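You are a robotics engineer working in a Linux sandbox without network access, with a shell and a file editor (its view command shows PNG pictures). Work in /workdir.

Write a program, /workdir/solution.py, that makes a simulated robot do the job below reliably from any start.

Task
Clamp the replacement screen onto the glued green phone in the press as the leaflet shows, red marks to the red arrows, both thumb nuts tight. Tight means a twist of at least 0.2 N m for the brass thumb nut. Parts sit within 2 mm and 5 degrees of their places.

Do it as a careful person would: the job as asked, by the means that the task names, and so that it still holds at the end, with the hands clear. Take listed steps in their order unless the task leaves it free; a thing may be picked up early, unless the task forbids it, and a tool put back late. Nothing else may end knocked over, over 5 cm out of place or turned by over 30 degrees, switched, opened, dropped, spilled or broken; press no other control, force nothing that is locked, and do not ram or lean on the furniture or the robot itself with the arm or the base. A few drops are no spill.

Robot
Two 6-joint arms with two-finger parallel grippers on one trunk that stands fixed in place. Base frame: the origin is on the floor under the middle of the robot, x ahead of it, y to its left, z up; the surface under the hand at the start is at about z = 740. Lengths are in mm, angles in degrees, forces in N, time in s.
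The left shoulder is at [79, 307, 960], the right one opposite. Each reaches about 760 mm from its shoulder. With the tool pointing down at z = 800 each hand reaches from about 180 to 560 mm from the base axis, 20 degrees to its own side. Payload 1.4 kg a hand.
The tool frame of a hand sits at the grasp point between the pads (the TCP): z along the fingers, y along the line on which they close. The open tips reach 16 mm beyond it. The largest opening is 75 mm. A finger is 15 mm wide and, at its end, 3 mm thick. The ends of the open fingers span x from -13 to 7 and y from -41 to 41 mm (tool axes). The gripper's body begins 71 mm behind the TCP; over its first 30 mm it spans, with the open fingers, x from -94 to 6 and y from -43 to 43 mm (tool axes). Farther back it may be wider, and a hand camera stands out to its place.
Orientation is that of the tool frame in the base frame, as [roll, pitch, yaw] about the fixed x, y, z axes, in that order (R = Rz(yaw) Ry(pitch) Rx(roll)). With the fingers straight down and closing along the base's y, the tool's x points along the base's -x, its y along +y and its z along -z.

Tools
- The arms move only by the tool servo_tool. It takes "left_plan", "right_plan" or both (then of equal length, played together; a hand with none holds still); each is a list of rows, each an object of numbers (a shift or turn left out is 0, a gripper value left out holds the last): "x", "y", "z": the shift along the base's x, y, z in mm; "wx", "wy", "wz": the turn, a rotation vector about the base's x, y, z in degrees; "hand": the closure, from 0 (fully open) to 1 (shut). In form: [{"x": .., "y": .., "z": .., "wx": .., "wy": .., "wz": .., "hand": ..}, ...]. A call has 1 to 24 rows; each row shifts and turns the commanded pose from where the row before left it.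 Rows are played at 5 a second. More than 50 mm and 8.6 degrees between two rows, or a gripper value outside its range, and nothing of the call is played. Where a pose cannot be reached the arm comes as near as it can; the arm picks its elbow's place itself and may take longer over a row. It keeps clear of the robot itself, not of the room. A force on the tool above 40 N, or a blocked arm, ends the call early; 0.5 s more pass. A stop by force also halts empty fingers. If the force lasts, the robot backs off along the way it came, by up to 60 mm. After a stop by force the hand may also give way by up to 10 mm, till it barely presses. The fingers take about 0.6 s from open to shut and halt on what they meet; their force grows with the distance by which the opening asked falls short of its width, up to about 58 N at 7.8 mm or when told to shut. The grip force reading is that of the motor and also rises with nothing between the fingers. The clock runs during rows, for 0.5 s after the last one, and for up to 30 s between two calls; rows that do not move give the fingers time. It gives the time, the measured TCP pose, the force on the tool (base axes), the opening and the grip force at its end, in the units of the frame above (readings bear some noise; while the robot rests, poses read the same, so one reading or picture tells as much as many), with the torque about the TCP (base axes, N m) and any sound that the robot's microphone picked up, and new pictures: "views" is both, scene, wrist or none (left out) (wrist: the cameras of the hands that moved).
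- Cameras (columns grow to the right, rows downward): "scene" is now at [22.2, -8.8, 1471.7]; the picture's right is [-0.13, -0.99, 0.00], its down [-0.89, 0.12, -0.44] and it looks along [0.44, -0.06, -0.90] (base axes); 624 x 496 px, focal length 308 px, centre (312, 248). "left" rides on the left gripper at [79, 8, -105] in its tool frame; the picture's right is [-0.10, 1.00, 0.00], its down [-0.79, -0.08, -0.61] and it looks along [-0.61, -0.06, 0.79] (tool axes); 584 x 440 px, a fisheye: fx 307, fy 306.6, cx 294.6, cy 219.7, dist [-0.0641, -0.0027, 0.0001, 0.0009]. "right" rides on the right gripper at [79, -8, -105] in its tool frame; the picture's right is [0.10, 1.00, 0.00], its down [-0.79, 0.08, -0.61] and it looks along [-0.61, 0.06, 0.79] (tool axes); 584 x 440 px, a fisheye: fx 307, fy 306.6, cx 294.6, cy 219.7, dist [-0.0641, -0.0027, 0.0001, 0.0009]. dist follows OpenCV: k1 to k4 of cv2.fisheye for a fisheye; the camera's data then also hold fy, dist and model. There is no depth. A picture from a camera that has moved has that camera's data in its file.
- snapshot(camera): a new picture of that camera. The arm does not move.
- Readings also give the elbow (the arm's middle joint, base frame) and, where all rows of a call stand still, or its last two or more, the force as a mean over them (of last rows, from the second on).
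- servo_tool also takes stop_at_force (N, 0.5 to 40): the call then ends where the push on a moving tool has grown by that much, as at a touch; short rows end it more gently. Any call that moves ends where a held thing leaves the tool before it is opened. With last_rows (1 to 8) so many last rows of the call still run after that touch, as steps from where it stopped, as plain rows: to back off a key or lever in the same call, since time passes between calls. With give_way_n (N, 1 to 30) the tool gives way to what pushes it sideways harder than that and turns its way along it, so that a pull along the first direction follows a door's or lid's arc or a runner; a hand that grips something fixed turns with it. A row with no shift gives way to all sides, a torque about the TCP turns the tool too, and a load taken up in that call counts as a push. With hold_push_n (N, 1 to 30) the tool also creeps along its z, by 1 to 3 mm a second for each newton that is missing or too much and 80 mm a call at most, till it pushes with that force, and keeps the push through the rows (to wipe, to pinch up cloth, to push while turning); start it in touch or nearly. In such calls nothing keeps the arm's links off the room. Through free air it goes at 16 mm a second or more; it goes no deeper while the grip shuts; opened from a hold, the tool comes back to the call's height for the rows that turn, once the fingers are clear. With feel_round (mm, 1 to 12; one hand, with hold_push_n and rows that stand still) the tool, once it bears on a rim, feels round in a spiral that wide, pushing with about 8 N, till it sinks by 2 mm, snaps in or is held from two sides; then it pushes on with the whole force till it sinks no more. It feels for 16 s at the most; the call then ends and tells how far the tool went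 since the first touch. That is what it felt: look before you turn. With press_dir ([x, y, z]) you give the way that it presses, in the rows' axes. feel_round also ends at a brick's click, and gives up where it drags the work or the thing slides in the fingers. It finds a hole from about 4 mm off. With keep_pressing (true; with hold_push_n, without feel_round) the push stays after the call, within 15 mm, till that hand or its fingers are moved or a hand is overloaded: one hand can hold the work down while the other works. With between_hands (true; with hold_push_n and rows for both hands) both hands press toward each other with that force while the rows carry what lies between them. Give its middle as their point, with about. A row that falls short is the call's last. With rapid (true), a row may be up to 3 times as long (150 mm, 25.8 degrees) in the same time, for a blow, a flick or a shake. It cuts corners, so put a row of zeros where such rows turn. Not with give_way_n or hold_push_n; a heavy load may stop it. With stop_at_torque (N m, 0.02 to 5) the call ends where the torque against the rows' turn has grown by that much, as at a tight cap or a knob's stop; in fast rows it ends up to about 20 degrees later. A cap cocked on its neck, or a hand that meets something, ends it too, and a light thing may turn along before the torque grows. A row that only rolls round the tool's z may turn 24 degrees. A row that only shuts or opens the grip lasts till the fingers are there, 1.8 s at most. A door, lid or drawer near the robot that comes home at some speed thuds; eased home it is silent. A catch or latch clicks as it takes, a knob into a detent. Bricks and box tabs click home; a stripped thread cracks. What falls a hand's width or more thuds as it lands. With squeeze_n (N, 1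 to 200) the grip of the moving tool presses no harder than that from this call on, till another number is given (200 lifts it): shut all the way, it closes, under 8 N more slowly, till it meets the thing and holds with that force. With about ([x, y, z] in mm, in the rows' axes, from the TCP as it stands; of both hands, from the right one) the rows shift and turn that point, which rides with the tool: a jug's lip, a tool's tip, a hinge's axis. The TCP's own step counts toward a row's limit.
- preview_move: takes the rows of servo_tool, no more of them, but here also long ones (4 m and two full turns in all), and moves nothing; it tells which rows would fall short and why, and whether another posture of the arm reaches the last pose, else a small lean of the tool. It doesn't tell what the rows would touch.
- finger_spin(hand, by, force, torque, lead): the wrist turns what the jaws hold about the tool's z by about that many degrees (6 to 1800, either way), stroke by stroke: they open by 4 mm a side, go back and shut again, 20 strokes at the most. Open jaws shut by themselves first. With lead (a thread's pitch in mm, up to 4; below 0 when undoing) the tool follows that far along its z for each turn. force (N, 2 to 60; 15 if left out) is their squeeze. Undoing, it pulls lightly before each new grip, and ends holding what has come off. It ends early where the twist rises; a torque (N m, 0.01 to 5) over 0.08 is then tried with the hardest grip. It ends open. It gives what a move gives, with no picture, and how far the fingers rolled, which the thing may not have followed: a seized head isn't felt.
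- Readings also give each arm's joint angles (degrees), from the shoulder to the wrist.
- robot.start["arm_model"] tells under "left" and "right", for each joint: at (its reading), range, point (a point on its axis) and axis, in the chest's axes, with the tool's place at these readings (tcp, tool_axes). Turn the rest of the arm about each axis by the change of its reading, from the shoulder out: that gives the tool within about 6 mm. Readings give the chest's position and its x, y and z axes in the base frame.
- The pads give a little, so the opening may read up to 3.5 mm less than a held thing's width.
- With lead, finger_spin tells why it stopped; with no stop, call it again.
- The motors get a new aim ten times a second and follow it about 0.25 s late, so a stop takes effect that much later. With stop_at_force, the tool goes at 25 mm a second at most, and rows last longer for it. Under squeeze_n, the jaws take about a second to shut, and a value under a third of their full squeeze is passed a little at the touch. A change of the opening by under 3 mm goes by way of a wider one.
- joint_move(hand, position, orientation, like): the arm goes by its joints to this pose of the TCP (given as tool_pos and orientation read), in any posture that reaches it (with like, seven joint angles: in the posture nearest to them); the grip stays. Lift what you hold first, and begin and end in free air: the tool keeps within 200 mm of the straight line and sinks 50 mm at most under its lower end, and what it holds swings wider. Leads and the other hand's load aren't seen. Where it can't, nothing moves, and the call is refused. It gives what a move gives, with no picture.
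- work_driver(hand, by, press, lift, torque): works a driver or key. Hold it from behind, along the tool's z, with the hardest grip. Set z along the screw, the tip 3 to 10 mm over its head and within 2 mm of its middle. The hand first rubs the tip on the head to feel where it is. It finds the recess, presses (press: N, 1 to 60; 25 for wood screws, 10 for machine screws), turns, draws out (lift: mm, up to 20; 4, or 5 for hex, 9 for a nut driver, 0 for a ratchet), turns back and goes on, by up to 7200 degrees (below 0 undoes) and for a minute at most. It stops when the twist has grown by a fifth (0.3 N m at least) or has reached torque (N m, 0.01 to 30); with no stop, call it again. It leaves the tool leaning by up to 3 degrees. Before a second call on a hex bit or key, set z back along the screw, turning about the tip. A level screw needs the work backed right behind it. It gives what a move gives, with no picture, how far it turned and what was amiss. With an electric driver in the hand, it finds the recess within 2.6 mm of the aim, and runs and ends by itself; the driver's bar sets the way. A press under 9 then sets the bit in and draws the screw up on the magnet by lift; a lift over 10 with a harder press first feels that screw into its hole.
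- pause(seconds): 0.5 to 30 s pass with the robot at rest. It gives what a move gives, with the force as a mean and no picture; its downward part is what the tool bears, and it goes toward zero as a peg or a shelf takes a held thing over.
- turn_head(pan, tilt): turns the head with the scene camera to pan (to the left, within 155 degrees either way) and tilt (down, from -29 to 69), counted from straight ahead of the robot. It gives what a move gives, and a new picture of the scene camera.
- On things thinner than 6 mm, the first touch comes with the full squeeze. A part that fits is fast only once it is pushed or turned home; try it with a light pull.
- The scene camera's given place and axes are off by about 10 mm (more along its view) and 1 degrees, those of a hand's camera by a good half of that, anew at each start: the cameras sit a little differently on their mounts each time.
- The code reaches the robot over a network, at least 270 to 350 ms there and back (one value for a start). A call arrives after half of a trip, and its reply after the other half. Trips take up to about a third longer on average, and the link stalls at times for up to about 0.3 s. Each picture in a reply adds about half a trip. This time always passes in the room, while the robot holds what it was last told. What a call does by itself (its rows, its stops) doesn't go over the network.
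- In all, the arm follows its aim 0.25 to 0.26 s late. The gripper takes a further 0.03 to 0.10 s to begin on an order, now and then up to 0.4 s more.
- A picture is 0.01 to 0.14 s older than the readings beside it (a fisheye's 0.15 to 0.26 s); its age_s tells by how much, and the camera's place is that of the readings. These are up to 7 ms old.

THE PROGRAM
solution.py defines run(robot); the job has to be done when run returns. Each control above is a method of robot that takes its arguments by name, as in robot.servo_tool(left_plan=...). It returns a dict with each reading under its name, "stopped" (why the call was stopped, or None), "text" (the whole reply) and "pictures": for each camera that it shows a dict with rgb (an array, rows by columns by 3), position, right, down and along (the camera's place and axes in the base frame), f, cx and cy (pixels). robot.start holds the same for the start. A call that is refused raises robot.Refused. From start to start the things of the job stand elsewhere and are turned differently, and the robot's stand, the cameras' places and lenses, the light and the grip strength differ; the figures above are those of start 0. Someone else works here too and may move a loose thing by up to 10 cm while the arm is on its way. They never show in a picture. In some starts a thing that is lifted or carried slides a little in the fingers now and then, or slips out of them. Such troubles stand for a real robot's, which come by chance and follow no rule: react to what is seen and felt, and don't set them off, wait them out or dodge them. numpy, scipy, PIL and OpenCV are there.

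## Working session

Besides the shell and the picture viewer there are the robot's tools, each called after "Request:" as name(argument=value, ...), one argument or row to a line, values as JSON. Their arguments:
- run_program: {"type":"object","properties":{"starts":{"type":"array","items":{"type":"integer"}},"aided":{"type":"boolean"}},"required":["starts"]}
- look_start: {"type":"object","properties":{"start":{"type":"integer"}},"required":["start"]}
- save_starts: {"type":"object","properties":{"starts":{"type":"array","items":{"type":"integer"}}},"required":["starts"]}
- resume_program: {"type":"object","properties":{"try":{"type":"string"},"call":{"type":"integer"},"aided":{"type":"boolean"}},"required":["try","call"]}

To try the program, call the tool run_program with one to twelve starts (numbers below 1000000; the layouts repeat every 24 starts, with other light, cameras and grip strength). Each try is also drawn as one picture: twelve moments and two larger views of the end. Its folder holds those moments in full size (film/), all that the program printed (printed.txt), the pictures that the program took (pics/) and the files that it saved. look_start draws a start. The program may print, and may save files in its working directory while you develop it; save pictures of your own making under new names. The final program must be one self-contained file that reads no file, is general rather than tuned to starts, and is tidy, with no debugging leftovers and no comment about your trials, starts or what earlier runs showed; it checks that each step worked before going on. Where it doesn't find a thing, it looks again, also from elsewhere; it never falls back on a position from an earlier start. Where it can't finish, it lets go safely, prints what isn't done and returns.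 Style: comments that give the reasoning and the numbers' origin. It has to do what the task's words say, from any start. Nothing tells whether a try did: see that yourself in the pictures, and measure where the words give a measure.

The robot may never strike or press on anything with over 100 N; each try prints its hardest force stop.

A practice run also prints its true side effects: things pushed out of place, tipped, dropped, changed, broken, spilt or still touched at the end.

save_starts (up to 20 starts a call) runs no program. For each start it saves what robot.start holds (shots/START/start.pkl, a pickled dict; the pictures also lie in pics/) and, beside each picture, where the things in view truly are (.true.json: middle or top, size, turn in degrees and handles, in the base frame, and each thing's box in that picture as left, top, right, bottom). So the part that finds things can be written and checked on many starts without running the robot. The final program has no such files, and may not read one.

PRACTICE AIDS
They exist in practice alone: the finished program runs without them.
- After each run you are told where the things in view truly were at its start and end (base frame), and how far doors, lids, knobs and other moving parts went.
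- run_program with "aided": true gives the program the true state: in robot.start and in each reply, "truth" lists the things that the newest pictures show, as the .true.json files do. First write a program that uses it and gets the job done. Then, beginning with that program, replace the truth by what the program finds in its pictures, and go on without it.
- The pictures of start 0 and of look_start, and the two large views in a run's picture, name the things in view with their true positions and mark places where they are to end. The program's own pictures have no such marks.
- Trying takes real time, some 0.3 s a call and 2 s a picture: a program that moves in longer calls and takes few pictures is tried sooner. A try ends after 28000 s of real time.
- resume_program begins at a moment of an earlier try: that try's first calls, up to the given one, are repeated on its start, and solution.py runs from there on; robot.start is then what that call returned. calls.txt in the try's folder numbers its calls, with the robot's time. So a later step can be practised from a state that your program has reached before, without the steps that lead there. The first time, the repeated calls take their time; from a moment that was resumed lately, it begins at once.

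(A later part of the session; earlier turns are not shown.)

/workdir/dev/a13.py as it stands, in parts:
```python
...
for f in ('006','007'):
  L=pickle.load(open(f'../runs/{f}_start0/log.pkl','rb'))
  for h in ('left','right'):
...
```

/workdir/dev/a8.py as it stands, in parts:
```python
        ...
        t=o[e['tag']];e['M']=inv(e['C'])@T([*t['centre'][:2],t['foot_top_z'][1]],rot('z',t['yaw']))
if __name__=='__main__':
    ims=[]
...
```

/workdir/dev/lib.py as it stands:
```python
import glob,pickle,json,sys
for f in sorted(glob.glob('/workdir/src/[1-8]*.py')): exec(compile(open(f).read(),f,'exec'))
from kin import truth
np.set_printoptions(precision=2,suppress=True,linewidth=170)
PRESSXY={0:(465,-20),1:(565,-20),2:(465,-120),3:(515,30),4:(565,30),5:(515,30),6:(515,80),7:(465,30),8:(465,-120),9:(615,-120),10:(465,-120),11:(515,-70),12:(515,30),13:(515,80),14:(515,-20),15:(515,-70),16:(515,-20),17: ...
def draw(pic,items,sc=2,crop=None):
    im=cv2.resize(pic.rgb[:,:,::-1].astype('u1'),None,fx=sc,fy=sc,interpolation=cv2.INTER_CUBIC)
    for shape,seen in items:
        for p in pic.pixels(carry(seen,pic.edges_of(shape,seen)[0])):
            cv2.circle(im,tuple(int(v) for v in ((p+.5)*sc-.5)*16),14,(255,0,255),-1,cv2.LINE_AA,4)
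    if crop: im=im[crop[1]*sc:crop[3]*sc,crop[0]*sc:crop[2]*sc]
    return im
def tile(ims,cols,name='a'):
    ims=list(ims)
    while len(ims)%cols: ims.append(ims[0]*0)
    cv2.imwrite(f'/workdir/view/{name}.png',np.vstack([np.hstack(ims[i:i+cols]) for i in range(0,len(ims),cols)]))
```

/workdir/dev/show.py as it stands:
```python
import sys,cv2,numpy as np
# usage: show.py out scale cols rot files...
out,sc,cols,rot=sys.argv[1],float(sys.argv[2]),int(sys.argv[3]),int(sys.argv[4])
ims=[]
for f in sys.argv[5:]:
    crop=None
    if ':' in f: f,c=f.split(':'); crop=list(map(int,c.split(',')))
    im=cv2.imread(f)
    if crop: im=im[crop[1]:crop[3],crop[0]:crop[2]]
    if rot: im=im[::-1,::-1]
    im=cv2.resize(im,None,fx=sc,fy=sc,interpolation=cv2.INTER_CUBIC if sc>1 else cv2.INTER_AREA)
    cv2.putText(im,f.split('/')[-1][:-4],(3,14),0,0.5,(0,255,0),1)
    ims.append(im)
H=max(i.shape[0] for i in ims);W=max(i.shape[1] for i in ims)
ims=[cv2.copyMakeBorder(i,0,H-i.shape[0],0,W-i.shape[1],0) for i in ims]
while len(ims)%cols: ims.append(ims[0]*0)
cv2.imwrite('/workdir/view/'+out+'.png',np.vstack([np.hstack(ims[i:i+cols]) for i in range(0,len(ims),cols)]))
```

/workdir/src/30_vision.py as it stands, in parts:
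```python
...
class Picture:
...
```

```bash
cd /workdir; cut -c1-175 runs/010_start0/printed.txt | head -110; wc -l solution.py
```

```text
press 0.68 [467.5  -5.  755.    0.    0.  -90. ]
phone 0.48 [ 442.5  310.   760.    -0.    -0.  -120. ]
screen 0.96 [ 525.   262.5  755.    -0.    -0.  -120. ]
pad 0.98 [ 417.5 -275.   759.     0.     0.   -70. ]
plate 0.87 [ 502.5 -245.   761.     0.     0.   -65. ]
[(np.float64(0.84), array([ -6.73, -10.16,   3.3 ,   0.43,  -0.45,   0.22])), (np.float64(0.95), array([ -6.71, -10.17,   3.27,   0.43,  -0.46,   0.2 ]))]
[(np.float64(0.92), array([ 0.42, -3.25, -0.25, -0.09, -0.13,  0.22])), (np.float64(0.87), array([ 0.52, -3.29, -0.28, -0.  ,  0.05,  0.21]))]
== phone 4
  see#6 l phone score 0.72 share 0.97 hits 334 at [ 436.56  294.42  758.23   -2.76    0.01 -121.06] vs guess [16.46  2.64 -1.77 -1.14 -1.97 -1.08] off [0. 0. 0. 0. 0. 0.]
  see#8 l phone score 0.88 share 0.95 hits 329 at [ 447.83  298.73  760.     -0.1    -0.19 -121.24] vs guess [ 0.11  0.32 -0.    0.1  -0.15  0.08] off [-0.   -0.11 -0.4  -1.41
  settle True in 3 calls, to call 11 [-1.    0.83 -0.62 -0.09  0.2   0.26]
opening 60.0
  see#15 l phone score 0.81 share 0.96 hits 302 at [464.85  -0.77 811.26   0.28   0.86 -89.74] vs guess [-1.61 -0.11  0.89  0.13  0.3   0.13] off [ 0.07 -0.14 -0.35 -1.45 -1.1
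held [ 1.19  0.11  9.71  0.48 12.15  6.25]
  see#15 l press score 0.28 share 0.87 hits 86 at [474.12 -21.12 757.41  -0.3   -0.57 -90.81] vs guess [16.12  6.62  2.41  0.17 -0.56 -0.81] off [ 0.07 -0.14 -0.35 -1.45 -1.16
part in press [-19.7   -9.39  54.08  -0.55   1.28   1.07]
  see#17 l phone score 0.54 share 0.93 hits 296 at [470.37 -16.51 773.45   0.47   2.68 -90.7 ] vs guess [ 0.24  0.03 -0.17 -0.61  1.45  0.32] off [ 0.09  0.05 -0.26 -1.24 -1.3
held [ 0.99  0.11  9.92  0.97 13.63  5.88]
  see#17 l press score 0.40 share 0.92 hits 133 at [473.12 -19.78 755.16  -0.31  -0.35 -91.35] vs guess [ 0.68  0.04  0.16  0.03 -0.42 -0.02] off [ 0.09  0.05 -0.26 -1.24 -1.3
part in press [-3.07 -2.82 18.32 -1.46  2.41  0.64]
  see#19 l phone score 0.70 share 0.96 hits 304 at [474.03 -16.1  765.69   0.68  -0.05 -90.91] vs guess [ 0.04 -0.01  0.02  0.13 -0.12  0.46] off [ 0.11  0.04 -0.21 -1.09 -1.4
held [ 0.94  0.09  9.91  0.79 13.51  5.43]
  see#19 l press score 0.38 share 0.93 hits 132 at [474.85 -16.97 755.66  -0.17  -0.24 -91.29] vs guess [-1.75  1.76  0.66  0.05 -0.26  0.3 ] off [ 0.11  0.04 -0.21 -1.09 -1.4
part in press [-0.81 -0.83 10.04  0.41  0.67  0.37]
  settle False in 8 calls, to call 27 [ 0.52  0.23 -0.46 -0.24 -0.37  0.12]
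False
down 4 [-0.44 -0.49 10.3   0.09  0.18 -0.23] [-4.4  2.4  0. ]
down 2 [ 0.24 -0.08  9.39  0.02  0.19  0.14] [-3.8  2.2 -0.8]
down 0 [-0.14 -0.1   7.88 -0.01  0.04 -0.21] [ 1.1 -0.5  2.8]
down -2 [ 0.57 -1.47  7.68  0.01  0.34 -0.2 ] [-2.   1.4  2.9]
  see#32 l phone score 0.71 share 0.94 hits 298 at [472.17 -18.09 762.8   -0.43  -0.91 -91.32] vs guess [ 0.07 -0.05 -0.06  0.32 -1.02  0.41] off [-0.03  0.06 -0.13 -1.06 -1.4
  see#32 l press score 0.37 share 0.93 hits 131 at [472.27 -18.3  754.01  -0.01   0.17 -91.68] vs guess [ 0.82 -1.42 -0.99 -0.11  0.1  -0.14] off [-0.03  0.06 -0.13 -1.06 -1.4
part in press [-0.22 -0.12  8.79  0.43 -0.94  0.35]
  see#34 l phone score 0.81 share 0.95 hits 328 at [473.25 -16.8  762.74   0.    -0.06 -91.39] vs guess [-1.32  1.04 -0.05 -0.28  0.81 -0.07] off [-0.03  0.06 -0.13 -1.06 -1.4
  see#34 l press score 0.59 share 0.99 hits 178 at [473.57 -17.01 755.23  -0.01   0.07 -91.56] vs guess [-1.33  1.26  0.23 -0.05  0.04  0.11] off [-0.03  0.06 -0.13 -1.06 -1.4
RESULT part in press [-0.21 -0.33  7.51  0.09 -0.07  0.17]
== screen 34
  see#36 l screen score 0.66 share 0.73 hits 91 at [ 526.4   253.52  754.25   -0.46    0.61 -121.91] vs guess [ 7.07  5.7  -0.75 -0.62 -0.07 -1.92] off [-0.03  0.06 -0.13 -1.0
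  see#38 l screen score 0.77 share 0.88 hits 107 at [ 528.68  251.12  754.12   -0.01    0.09 -122.29] vs guess [ 1.1   2.   -0.88 -0.07  0.03 -0.16] off [-0.02  0.01 -0.19 -1.
  settle True in 4 calls, to call 42 [ 0.4   1.2  -0.48  0.09 -0.17  0.15]
opening 54.3
  see#46 l screen score 0.61 share 0.84 hits 75 at [473.44 -14.44 813.36  -0.3    0.68 -91.37] vs guess [-1.99 -0.09  0.3  -0.63  0.32  0.2 ] off [ 0.06 -0.2   0.09 -1.25 -1.4
held [ 0.06  0.02 11.5   0.8  11.94 -0.42]
  see#46 l press score 0.45 share 0.94 hits 118 at [473.35 -18.28 755.5    0.67  -0.13 -91.88] vs guess [ 1.27 -0.18  0.5   0.5   0.35 -0.32] off [ 0.06 -0.2   0.09 -1.25 -1.4
part in press [-4.19  0.47 57.84 -1.12 -0.12  0.5 ]
  see#48 l screen score 0.67 share 0.89 hits 79 at [472.44 -17.57 777.85   0.13  -0.49 -91.41] vs guess [ 0.02  0.06  0.28  0.79 -0.16  0.01] off [ 0.06 -0.15  0.1  -1.26 -1.2
held [-0.02  0.08 11.23  0.01 11.78 -0.34]
  see#48 l press score 0.40 share 0.95 hits 132 at [472.41 -19.01 755.2   -0.14  -0.1  -91.67] vs guess [ 0.33 -0.08  0.2  -0.02 -0.15 -0.05] off [ 0.06 -0.15  0.1  -1.26 -1.2
part in press [-1.38 -0.02 22.66  0.42 -0.07  0.26]
  see#50 l screen score 0.66 share 0.85 hits 75 at [470.75 -16.12 771.03   0.73   1.51 -92.2 ] vs guess [-1.69  0.86  2.15 -0.06  1.11 -0.24] off [ 0.07 -0.15  0.13 -1.24 -1.3
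held [ 1.21  0.93  8.77  0.09 12.89 -0.1 ]
  see#50 l press score 0.44 share 0.95 hits 156 at [471.95 -19.16 755.36  -0.39  -0.02 -91.77] vs guess [ 0.55 -0.48  0.36 -0.23 -0.26 -0.04] off [ 0.07 -0.15  0.13 -1.24 -1.3
part in press [-2.94 -1.36 15.68 -0.28  1.68 -0.43]
  settle False in 8 calls, to call 58 [-0.01  0.99  1.14  0.63  0.63  0.06]
False
down 4 [ 0.16 -0.47 15.67  0.32  0.09 -0.25] [-1.6  1.6  1.8]
down 2 [-1.52  0.57 15.07  0.29  0.08  0.26] [ 3.3 -2.1  4.2]
down 0 [ 0.16 -0.57 14.76  0.27  0.1  -0.06] [-3.3  4.2  4.8]
down -2 [-1.72  0.46 14.16  0.23  0.1   0.19] [0.8 0.2 8.9]
  see#63 l screen score 0.69 share 0.83 hits 72 at [473.68 -15.9  770.65   0.18   0.83 -91.95] vs guess [-1.04  0.71  1.32 -0.49  0.7  -0.32] off [ 0.1  -0.12  0.11 -1.24 -1.4
  see#63 l press score 0.47 share 0.97 hits 155 at [474.14 -16.85 755.51  -0.14  -0.1  -91.5 ] vs guess [-1.87  1.7   0.51 -0.02 -0.15  0.31] off [ 0.1  -0.12  0.11 -1.24 -1.4
part in press [-0.9  -0.49 15.14 -0.4   0.79 -0.45]
  see#65 l screen score 0.92 share 0.97 hits 120 at [471.73 -19.15 764.4   -2.31   0.3  -91.8 ] vs guess [ 3.38 -1.79 -6.23 -1.22 -1.94  0.13] off [ 0.1  -0.12  0.11 -1.24 -1.
  see#65 l press score 0.59 share 0.98 hits 177 at [474.86 -16.72 755.91  -0.05  -0.15 -91.54] vs guess [-0.14  0.72  0.91  0.07 -0.12 -0.03] off [ 0.1  -0.12  0.11 -1.24 -1.4
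RESULT part in press [ 2.53 -3.05  8.49 -1.71 -1.17 -0.27]
== pad 65
  see#67 r pad score 0.99 share 0.99 hits 99 at [ 413.37 -298.69  758.09   -1.27   -1.51  -68.87] vs guess [ 20.85 -11.98  -0.91  -0.17  -1.85   1.12] off [0. 0. 0. 0. 0. 0.]
  see#69 r pad score 0.99 share 0.97 hits 108 at [ 412.25 -294.35  758.9    -0.09    0.01  -69.37] vs guess [ 3.13  0.25 -0.1  -0.08 -0.04 -0.35] off [-0.   -0.2  -0.14  0.65 
  settle True in 3 calls, to call 72 [-0.89 -0.33 -0.39  0.04  0.16 -0.04]
opening 53.3
  see#76 r pad score 0.79 share 0.86 hits 75 at [473.12 -15.84 813.93  -0.43   1.49 -91.65] vs guess [-0.77 -1.16  1.38 -1.2   0.46 -0.24] off [ 0.16 -0.47  0.3   0.74 -1.7  -
held [ -0.9   -0.1   10.13  18.13   1.61 179.06]
  see#76 r press score 0.36 share 0.92 hits 93 at [457.79 -13.04 758.86   0.91  -0.12 -90.03] vs guess [ -3.23 -17.16   3.86   0.65   0.51   1.51] off [ 0.16 -0.47  0.3   0.74
part in press [ 2.31 15.96 54.91 -1.86  0.16 -1.64]
  see#78 r pad score 0.79 share 0.96 hits 84 at [454.79 -15.91 774.51  -0.02  -0.6  -90.06] vs guess [-0.04 -0.21 -0.27  1.05 -0.29  0.02] off [ 0.16 -0.04  0.27  0.96 -1.66 -
held [ -0.89   0.11  10.4   18.56  -0.03 178.89]
  see#78 r press score 0.38 share 0.95 hits 125 at [456.35 -14.22 756.03  -0.18   0.38 -89.71] vs guess [-0.47  0.46  1.03 -0.35  0.13  0.17] off [ 0.16 -0.04  0.27  0.96 -1.6
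part in press [ 1.64 -1.68 18.48  0.72 -0.52 -0.34]
  see#80 r pad score 0.78 share 0.86 hits 75 at [458.08 -14.91 773.47  -0.45   0.34 -89.87] vs guess [ 0.04  0.16 -0.05 -0.51 -0.15 -0.  ] off [ 0.13  0.07  0.26  0.84 -1.53 -
held [ -0.84  -0.04  10.44  18.8    0.76 178.92]
  see#80 r press score 0.39 share 0.97 hits 108 at [457.8  -16.41 754.02  -0.28   0.43 -89.81] vs guess [ 1.86  0.67 -0.98 -0.45  0.09 -0.21] off [ 0.13  0.07  0.26  0.84 -1.5
part in press [-1.53  0.13 19.45 -0.05 -0.16 -0.06]
  settle False in 8 calls, to call 88 [ 0.79  0.17  0.55 -0.22  0.33 -0.09]
False
down 0 [-1.65  0.01 16.93  0.44  0.04  0.09] [2.8 1.6 3. ]
down -2 [-0.57  0.74 15.84  0.53  0.13 -0.06] [0.9 1.  6.5]
  see#91 r pad score 0.80 share 0.95 hits 81 at [458.85 -15.19 770.57   0.79  -0.38 -89.74] vs guess [ 0.05  0.05  0.19  0.51  0.05 -0.17] off [ 0.23  0.02  0.23  0.82 -1.45 -
  see#91 r press score 0.39 share 0.96 hits 124 at [457.81 -15.25 753.98  -0.2    0.18 -89.52] vs guess [-0.44 -0.18 -1.02 -0.24 -0.01 -0.01] off [ 0.23  0.02  0.23  0.82 -1.4
part in press [-0.05  0.97 16.59  0.99  0.27 -0.22]
  see#93 r pad score 0.93 share 0.96 hits 106 at [450.44 -15.43 769.75  -0.15   0.42 -89.62] vs guess [ 0.21 -8.42 -0.71 -1.11 -0.08  0.12] off [ 0.23  0.02  0.23  0.82 -1.45 
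  see#93 r press score 0.61 share 0.97 hits 182 at [458.08 -15.47 755.56  -0.07   0.09 -89.56] vs guess [ 0.22  0.27  0.56 -0.11  0.01 -0.03] off [ 0.23  0.02  0.23  0.82 -1.4
RESULT part in press [-0.1  -7.67 14.18 -0.26  0.16 -0.07]
== plate 93
  see#95 r plate score 0.86 share 0.90 hits 120 at [ 490.72 -258.75  760.15   -0.17    0.71  -67.24] vs guess [  7.48 -16.49  -0.85  -0.5    0.48  -2.24] off [ 0.23  0.02  0.2
  see#97 r plate score 0.91 share 0.98 hits 144 at [ 492.26 -259.83  759.67   -0.11    0.16  -67.67] vs guess [ 0.85  0.19 -1.33 -0.17  0.06 -0.1 ] off [ 0.25 -0.02  0.15  0.6
  settle True in 3 calls, to call 100 [-0.54  1.18 -0.21  0.11  0.14  0.14]
opening 53.4
  see#104 r plate score 0.83 share 0.90 hits 118 at [457.3  -15.32 809.68  -1.27   0.03 -89.09] vs guess [-1.41  0.28  1.95 -0.28 -0.56  0.28] off [ 0.28 -0.25  0.35  0.64 -1.
held [  -0.91   -0.02    8.72  -19.64   -0.45 -178.91]
  see#104 r press score 0.21 share 0.57 hits 39 at [458.03 -31.25 756.9    0.33   0.58 -89.36] vs guess [15.78 -0.18  1.9  -0.15  0.58  0.2 ] off [ 0.28 -0.25  0.35  0.64 -1.3
part in press [-16.48  -0.69  52.62  -0.68  -1.38   0.26]
  see#106 r plate score 0.82 share 0.87 hits 109 at [454.49 -32.55 800.54  -0.34   0.39 -89.31] vs guess [ 0.12 -0.03  0.21  0.46  0.7   0.01] off [ 0.28 -0.1   0.37  0.64 -1.
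held [ -0.84   0.01   8.49  18.54  -0.27 179.  ]
  see#106 r press score 0.13 share 0.63 hits 32 at [459.78 -23.77 755.57  -0.09   0.19 -89.69] vs guess [-8.01  2.24  0.57 -0.18  0.06 -0.4 ] off [ 0.28 -0.1   0.37  0.64 -1.2
part in press [ 8.7  -5.48 44.96 -0.29 -0.03  0.37]
  see#108 r plate score 0.82 share 0.88 hits 110 at [458.69 -25.08 798.93  -0.5    0.27 -89.57] vs guess [-0.15 -0.   -0.38  0.12  0.08  0.06] off [ 0.28 -0.06  0.38  0.61 -1.
held [ -0.91   0.01   8.89  18.41  -0.46 178.94]
  see#108 r press score 0.18 share 1.00 hits 51 at [457.34 -14.17 754.63   0.03  -0.38 -89.37] vs guess [-9.65 -2.38 -0.37  0.26 -0.22  0.3 ] off [ 0.28 -0.06  0.38  0.61 -1.2
part in press [11.1   1.43 44.25 -0.76  0.08 -0.21]
  settle True in 4 calls, to call 112 [-0.3  -0.33 -0.85  0.32 -0.12 -0.05]
701 solution.py
```

```bash
cd /workdir && ls runs/010_start0/pics | grep png | tr '\n' ' '; python3 dev/show.py a 2 3 0 runs/010_start0/pics/0{19,36,48,50,63,65}_left.png:130,0,430,330
```

```text
000_left.png 000_right.png 000_scene.png 002_scene.png 003_left.png 005_right.png 008_left.png 010_left.png 019_left.png 022_left.png 024_left.png 040_left.png 042_left.png 045_left.png 047_left.png 057_left.png 060_left.png 062_left.png 079_left.png 081_left.png 084_right.png 086_right.png 095_right.png 097_right.png 099_right.png 112_right.png 115_right.png 117_right.png 119_right.png 128_right.png 130_right.png 132_right.png 152_right.png 155_right.png [ WARN:0@0.030] global loadsave.cpp:275 findDecoder imread_('runs/010_start0/pics/036_left.png'): can't open/read file: check file path/integrity
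Traceback (most recent call last):
  File "/workdir/dev/show.py", line 9, in <module>
    if crop: im=im[crop[1]:crop[3],crop[0]:crop[2]]
                ~~^^^^^^^^^^^^^^^^^^^^^^^^^^^^^^^^^
TypeError: 'NoneType' object is not subscriptable
```

View /workdir/view/a.png

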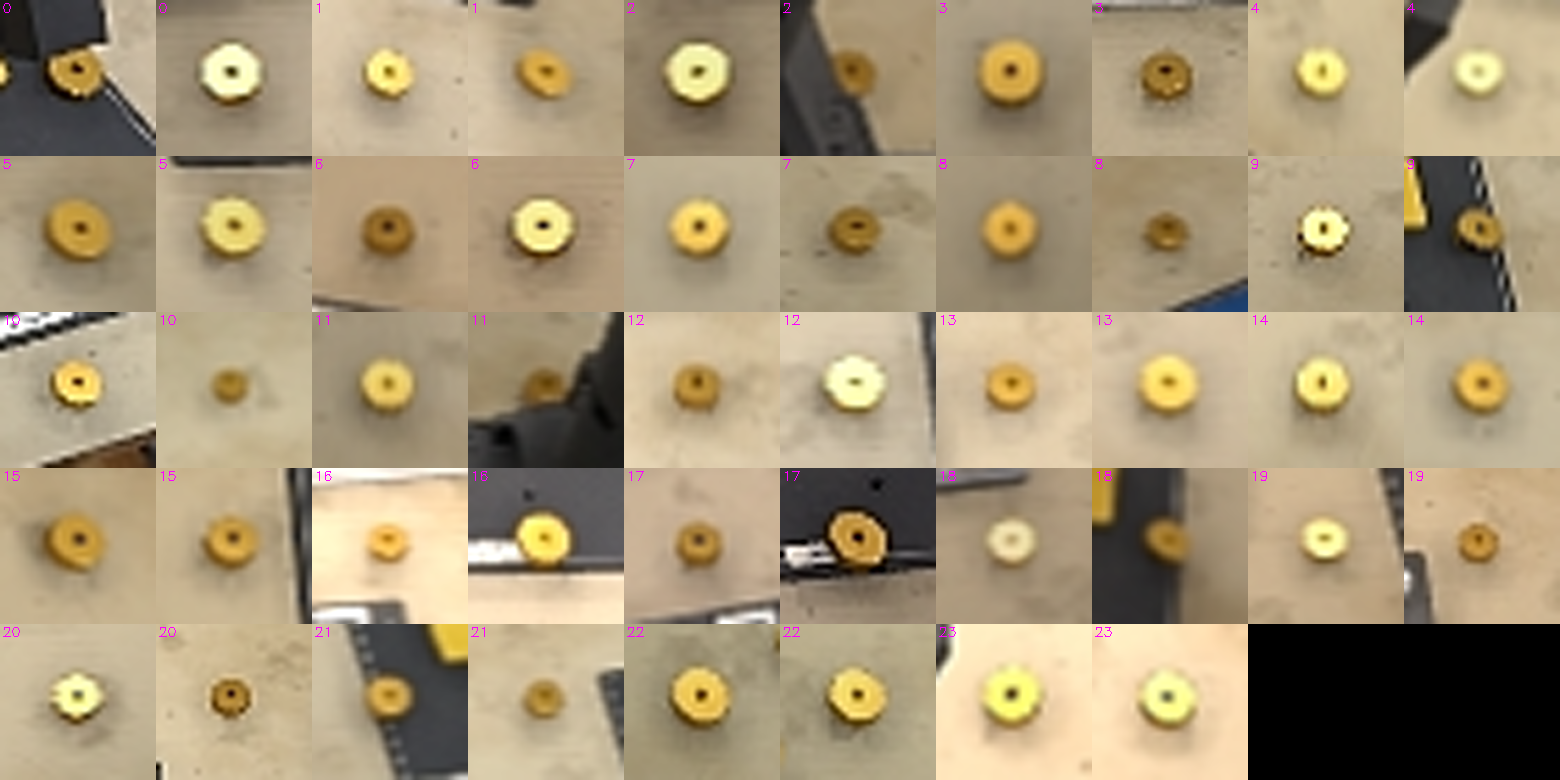

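```bash
cd /workdir && sed -n 1,25p runs/010_start0/calls.txt | tr '\n' ';'; cat > dev/ov.py <<'E'
# usage: ov.py run scale cols crop|- overlay(0/1) n n n
import sys,os
sys.path.insert(0,'/workdir/dev')
from lib import *
def load_run(run):
    d=glob.glob(f'/workdir/runs/{run}')[0];L=pickle.load(open(d+'/log.pkl','rb'))
    return d,L
def load_pic(d,L,n):
    if os.path.exists(f'{d}/p{n}.pkl'): return Picture(pickle.load(open(f'{d}/p{n}.pkl','rb')))
    if os.path.exists(f'{d}/order.pkl'):
        order=pickle.load(open(f'{d}/order.pkl','rb'));files=[f for f in sorted(glob.glob(d+'/pics/*.png'),key=lambda f:int(os.path.basename(f).split('_')[0])) if '/000_' not in f]
        f=files[order.index(n)]
    else:
        ns=sorted({e['n'] for e in L});files=[f for f in sorted(glob.glob(d+'/pics/*.png')) if '/000_' not in f and 'scene' not in f][2:]
        f=files[ns.index(n)]
    j=json.load(open(f[:-3]+'json'));j['rgb']=cv2.imread(f)[:,:,::-1]
    return Picture(j)
SH={v.name:v for v in list(globals().values()) if isinstance(v,Shape)}
if __name__=='__main__':
    d,L=load_run(sys.argv[1]);sc=int(sys.argv[2]);crop=None if sys.argv[4]=='-' else list(map(int,sys.argv[4].split(',')))
    ims=[]
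    for n in map(int,sys.argv[6:]):
        p=load_pic(d,L,n)
        im=np.ascontiguousarray(draw(p,[(SH[e['shape']],e['seen']) for e in L if e['n']==n and sys.argv[5]=='1' and e['shape'] in SH],sc,crop));cv2.putText(im,str(n),(3,16),0,.6,(0,255,0),2);ims.append(im)
    H=max(i.shape[0] for i in ims);W=max(i.shape[1] for i in ims)
    tile([cv2.copyMakeBorder(i,0,H-i.shape[0],0,W-i.shape[1],0) for i in ims],int(sys.argv[3]))
E
cat runs/010_start0/pics/008_left.json; python3 dev/ov.py 010_start0 2 3 130,0,430,330 0 19 36 48 50 63 65
```

```text
1 2.2 s servo_tool;2 3.6 s turn_head;3 9.5 s snapshot;4 10.6 s snapshot;5 16.4 s servo_tool;6 16.8 s snapshot;7 19.2 s servo_tool;8 19.5 s snapshot;9 21.7 s servo_tool;10 22.9 s servo_tool;11 24.1 s servo_tool;12 26.2 s servo_tool;13 27.4 s servo_tool;14 30.9 s servo_tool;15 31.2 s snapshot;16 34.1 s servo_tool;17 34.4 s snapshot;18 36.8 s servo_tool;19 37.1 s snapshot;20 38.9 s servo_tool;21 40.1 s servo_tool;22 41.3 s servo_tool;23 42.6 s servo_tool;24 43.8 s servo_tool;25 45.0 s servo_tool;{"position": [488.7, 400.8, 911.3], "right": [0.8717, -0.4897, 0.0139], "down": [-0.3258, -0.5583, 0.763], "along": [-0.3659, -0.6696, -0.6462], "f": 307.0, "cx": 294.6, "cy": 219.7, "fy": 306.6, "dist": [-0.0641, -0.0027, 0.0001, 0.0009], "model": "fisheye", "age_s": 0.218}
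```

View /workdir/view/a.png

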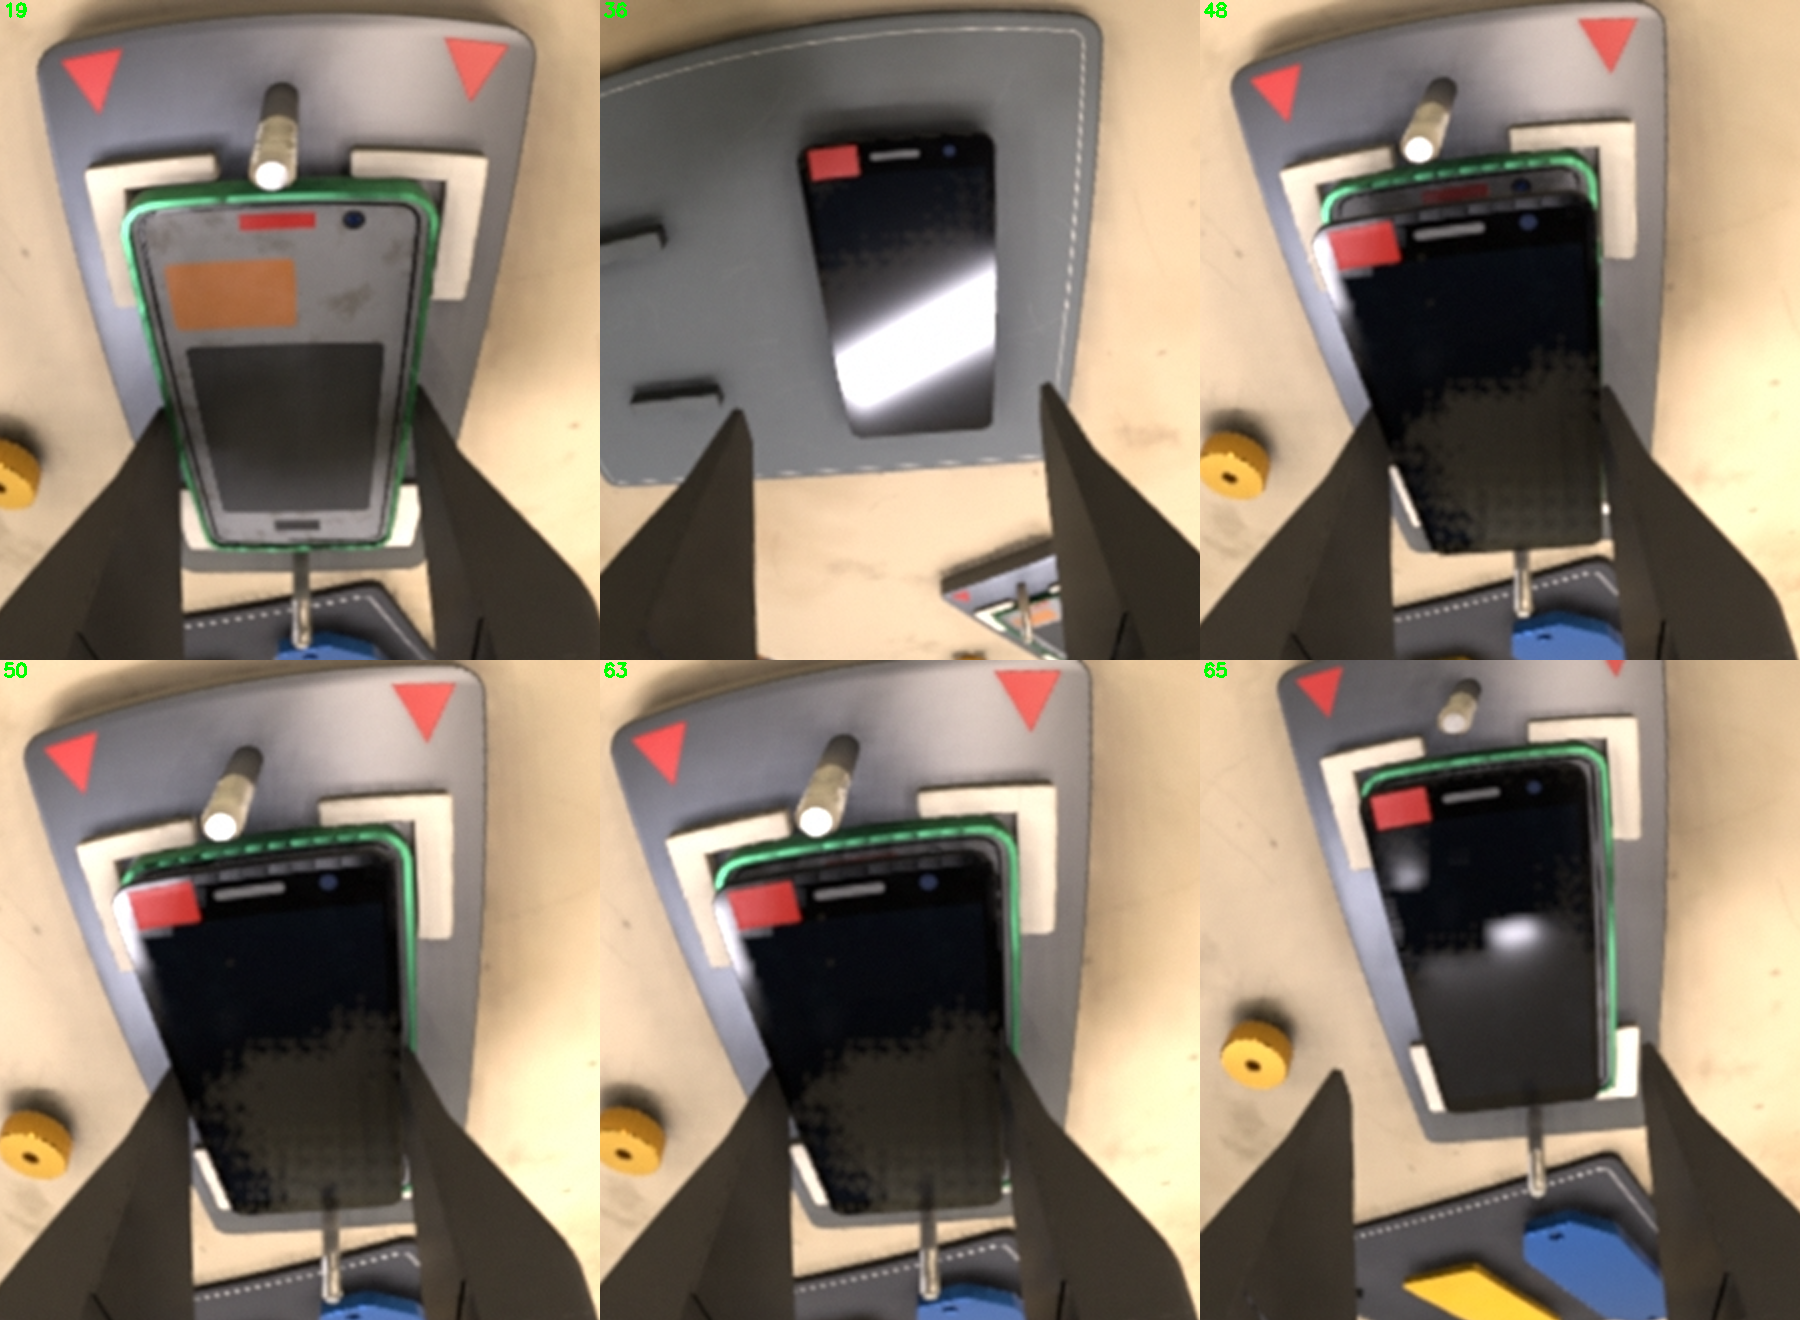

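```bash
cd /workdir && python3 dev/ov.py 010_start0 5 2 180,70,360,170 0 19 48 63 34; cp view/a.png view/b.png; python3 dev/ov.py 010_start0 2 3 170,0,470,330 1 91 93 104 108 126 128; cut -c1-150 runs/010_start7/printed.txt | sed -n 8,62p
```

```text
== phone 4
  see#6 l phone score 0.60 share 0.97 hits 313 at [397.87 273.93 761.19  -0.2   -0.87 -80.53] vs guess [17.78 18.89  1.19  0.4  -0.72  4.47] off [0. 0
  see#8 l phone score 0.83 share 0.90 hits 312 at [394.24 274.91 759.66  -0.17  -0.11 -80.51] vs guess [ 1.58 -1.08 -0.34 -0.05 -0.18 -0.04] off [-0. 
  settle True in 1 calls, to call 9 [-0.52  1.49 -0.13  0.21 -0.14  0.21]
opening 58.6
  see#13 l phone score 0.76 share 0.88 hits 276 at [443.85  47.39 811.39  -0.15   0.49 -89.93] vs guess [-0.39 -0.64  0.34  0.04  0.19 -0.13] off [ 0.
held [-1.85  0.04  9.64  0.07 11.88  0.39]
  see#13 l press score 0.33 share 0.90 hits 93 at [459.93  28.11 755.56  -0.54  -0.41 -88.84] vs guess [16.89 14.93  0.56 -0.08 -0.61  1.16] off [ 0.0
part in press [-19.01 -15.76  56.01  -0.33   0.82  -1.09]
  see#15 l phone score 0.68 share 0.88 hits 276 at [456.14  31.58 773.78   0.03   0.71 -88.84] vs guess [ 0.08  0.02 -0.04  0.07  0.18  0.04] off [ 0.
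held [-1.92  0.05  9.69 -0.01 12.06  0.36]
  see#15 l press score 0.31 share 0.89 hits 109 at [458.96  28.71 756.07  -1.35  -0.73 -88.94] vs guess [ 0.48 -0.27  1.07 -0.41 -1.32  0.09] off [ 0.
part in press [-2.51 -2.89 17.75 -0.02  1.8   0.12]
  see#17 l phone score 0.71 share 0.87 hits 271 at [458.32  32.5  768.72   0.     0.2  -89.84] vs guess [ 0.05 -0.03 -0.07 -0.06 -0.04 -0.05] off [ 0.
held [-1.96  0.02  9.77  0.05 12.02  0.39]
  see#17 l press score 0.39 share 0.89 hits 124 at [460.88  32.5  755.65  -0.5   -0.5  -89.78] vs guess [-0.98  1.79  0.65 -0.   -0.64  0.2 ] off [ 0.
part in press [ 0.14 -2.56 13.06 -0.12  0.77 -0.06]
  settle True in 3 calls, to call 20 [ 0.36 -0.14 -1.07 -0.04 -0.1  -0.03]
True
down 4 [-0.29  0.22 10.75  0.    0.44 -0.09] [-1.1  1.  -0.1]
down 2 [-0.26 -1.21  8.06 -0.28  0.6   0.13] [-0.3 -0.2 -1. ]
down 0 [-0.57 -0.52  6.57 -0.2   0.6  -0.01] [ 0.6 -1.1  0.8]
down -2 [-0.56 -0.42  6.47 -0.16  0.57 -0.01] [-0.3 -0.8  3.1]
  see#25 l phone score 0.67 share 0.89 hits 277 at [460.17  34.14 761.91   0.17   0.48 -89.71] vs guess [-0.11  0.03  0.16 -0.02  0.25  0.02] off [ 0.
  see#25 l press score 0.40 share 0.87 hits 111 at [460.12  33.92 753.81  -0.17   0.2  -89.7 ] vs guess [-0.5  -0.43 -1.19 -0.24  0.01  0.02] off [ 0.
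part in press [-0.23  0.02  8.09  0.04  0.4  -0.  ]
  see#27 l phone score 0.94 share 0.94 hits 313 at [460.23  33.93 762.58   0.15   0.11 -89.76] vs guess [ 0.2   0.05  0.67  0.22 -0.25 -0.05] off [ 0.
  see#27 l press score 0.49 share 0.91 hits 144 at [460.11  34.06 754.88   0.38   0.31 -89.91] vs guess [-0.14 -0.02 -0.12  0.05  0.44 -0.21] off [ 0.
RESULT part in press [ 0.07  0.13  7.7  -0.02 -0.28  0.15]
== screen 27
  see#29 l screen score 0.74 share 0.67 hits 84 at [485.11 291.19 749.75  -0.32  -1.14 -82.76] vs guess [12.37 11.58 -5.25  0.49 -0.96  2.24] off [ 0.
  see#31 l screen score 0.75 share 0.90 hits 109 at [488.3  291.89 757.01   1.07   1.01 -82.31] vs guess [ 1.22 -0.01  2.01  0.13  1.34 -0.32] off [ 0
  settle True in 3 calls, to call 34 [-0.79 -0.34 -0.64 -0.09  0.33  0.06]
opening 54.2
  see#38 l screen score 0.80 share 0.96 hits 93 at [457.76  35.14 813.25   0.09   0.4  -89.4 ] vs guess [-0.75 -3.16  0.37 -0.14  0.29  0.19] off [ 0.
held [ 1.33  0.15 10.87 -0.6  13.01 -0.19]
  see#38 l press score 0.33 share 1.00 hits 91 at [462.29  31.34 757.41  -0.32  -0.36 -90.16] vs guess [ 2.72  2.18  2.41  0.03 -0.43 -0.25] off [ 0.1
part in press [-3.37 -4.51 55.86 -0.22  0.74  0.76]
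  see#40 l screen score 0.73 share 0.80 hits 77 at [459.88  32.84 776.82  -0.13  -0.35 -90.13] vs guess [ 0.07  0.02  0.53  0.34 -0.52 -0.01] off [ 0.
held [ 1.15  0.16 10.37 -0.94 12.49 -0.14]
  see#40 l press score 0.34 share 0.96 hits 106 at [460.68  32.31 755.03  -0.22   0.42 -90.11] vs guess [-0.31 -0.82  0.03 -0.4   0.12  0.1 ] off [ 0.
part in press [-0.57 -0.96 21.78  0.55 -0.43 -0.02]
  see#42 l screen score 0.78 share 0.95 hits 91 at [459.05  34.24 768.22   0.23   1.66 -90.14] vs guess [-0.45  0.19  0.12 -0.47  0.84 -0.16] off [ 0.
held [ 1.57  0.35 10.16 -0.45 13.33 -0.04]
  see#42 l press score 0.44 share 0.90 hits 127 at [461.59  31.83 755.45  -0.2   -0.29 -90.06] vs guess [ 0.06 -0.09  0.45  0.06 -0.31  0.15] off [ 0.
part in press [-2.34 -2.52 12.78 -0.97  1.51 -0.08]
  settle False in 8 calls, to call 50 [-1.07 -0.68  0.47  0.61  0.81 -0.05]
False
down 4 [-1.08  0.05 13.83 -0.06  0.17  0.13] [ 1.5 -0.7  2. ]
down 2 [ 0.2  -0.92 12.53 -0.03  0.26 -0.09] [-2.8  2.1  3.5]
down 0 [-0.5  -0.34 12.13 -0.02  0.26  0.02] [-1.2  2.3  6.2]
down -2 [-0.2  -0.54 11.63 -0.05  0.26 -0.02] [-2.   1.1  8.5]
  see#55 l screen score 0.78 share 0.96 hits 94 at [460.59  31.92 766.19  -0.06  -0.44 -90.09] vs guess [ 0.52 -0.33 -0.68  0.26 -0.37  0.04] off [ 0.
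  see#55 l press score 0.45 share 0.87 hits 118 at [462.65  32.18 753.94  -0.44  -0.05 -90.14] vs guess [ 0.02  1.18 -1.06 -0.25 -0.31 -0.02] off [ 0.
part in press [ 0.32 -2.11 12.24  0.49 -0.    0.04]
```

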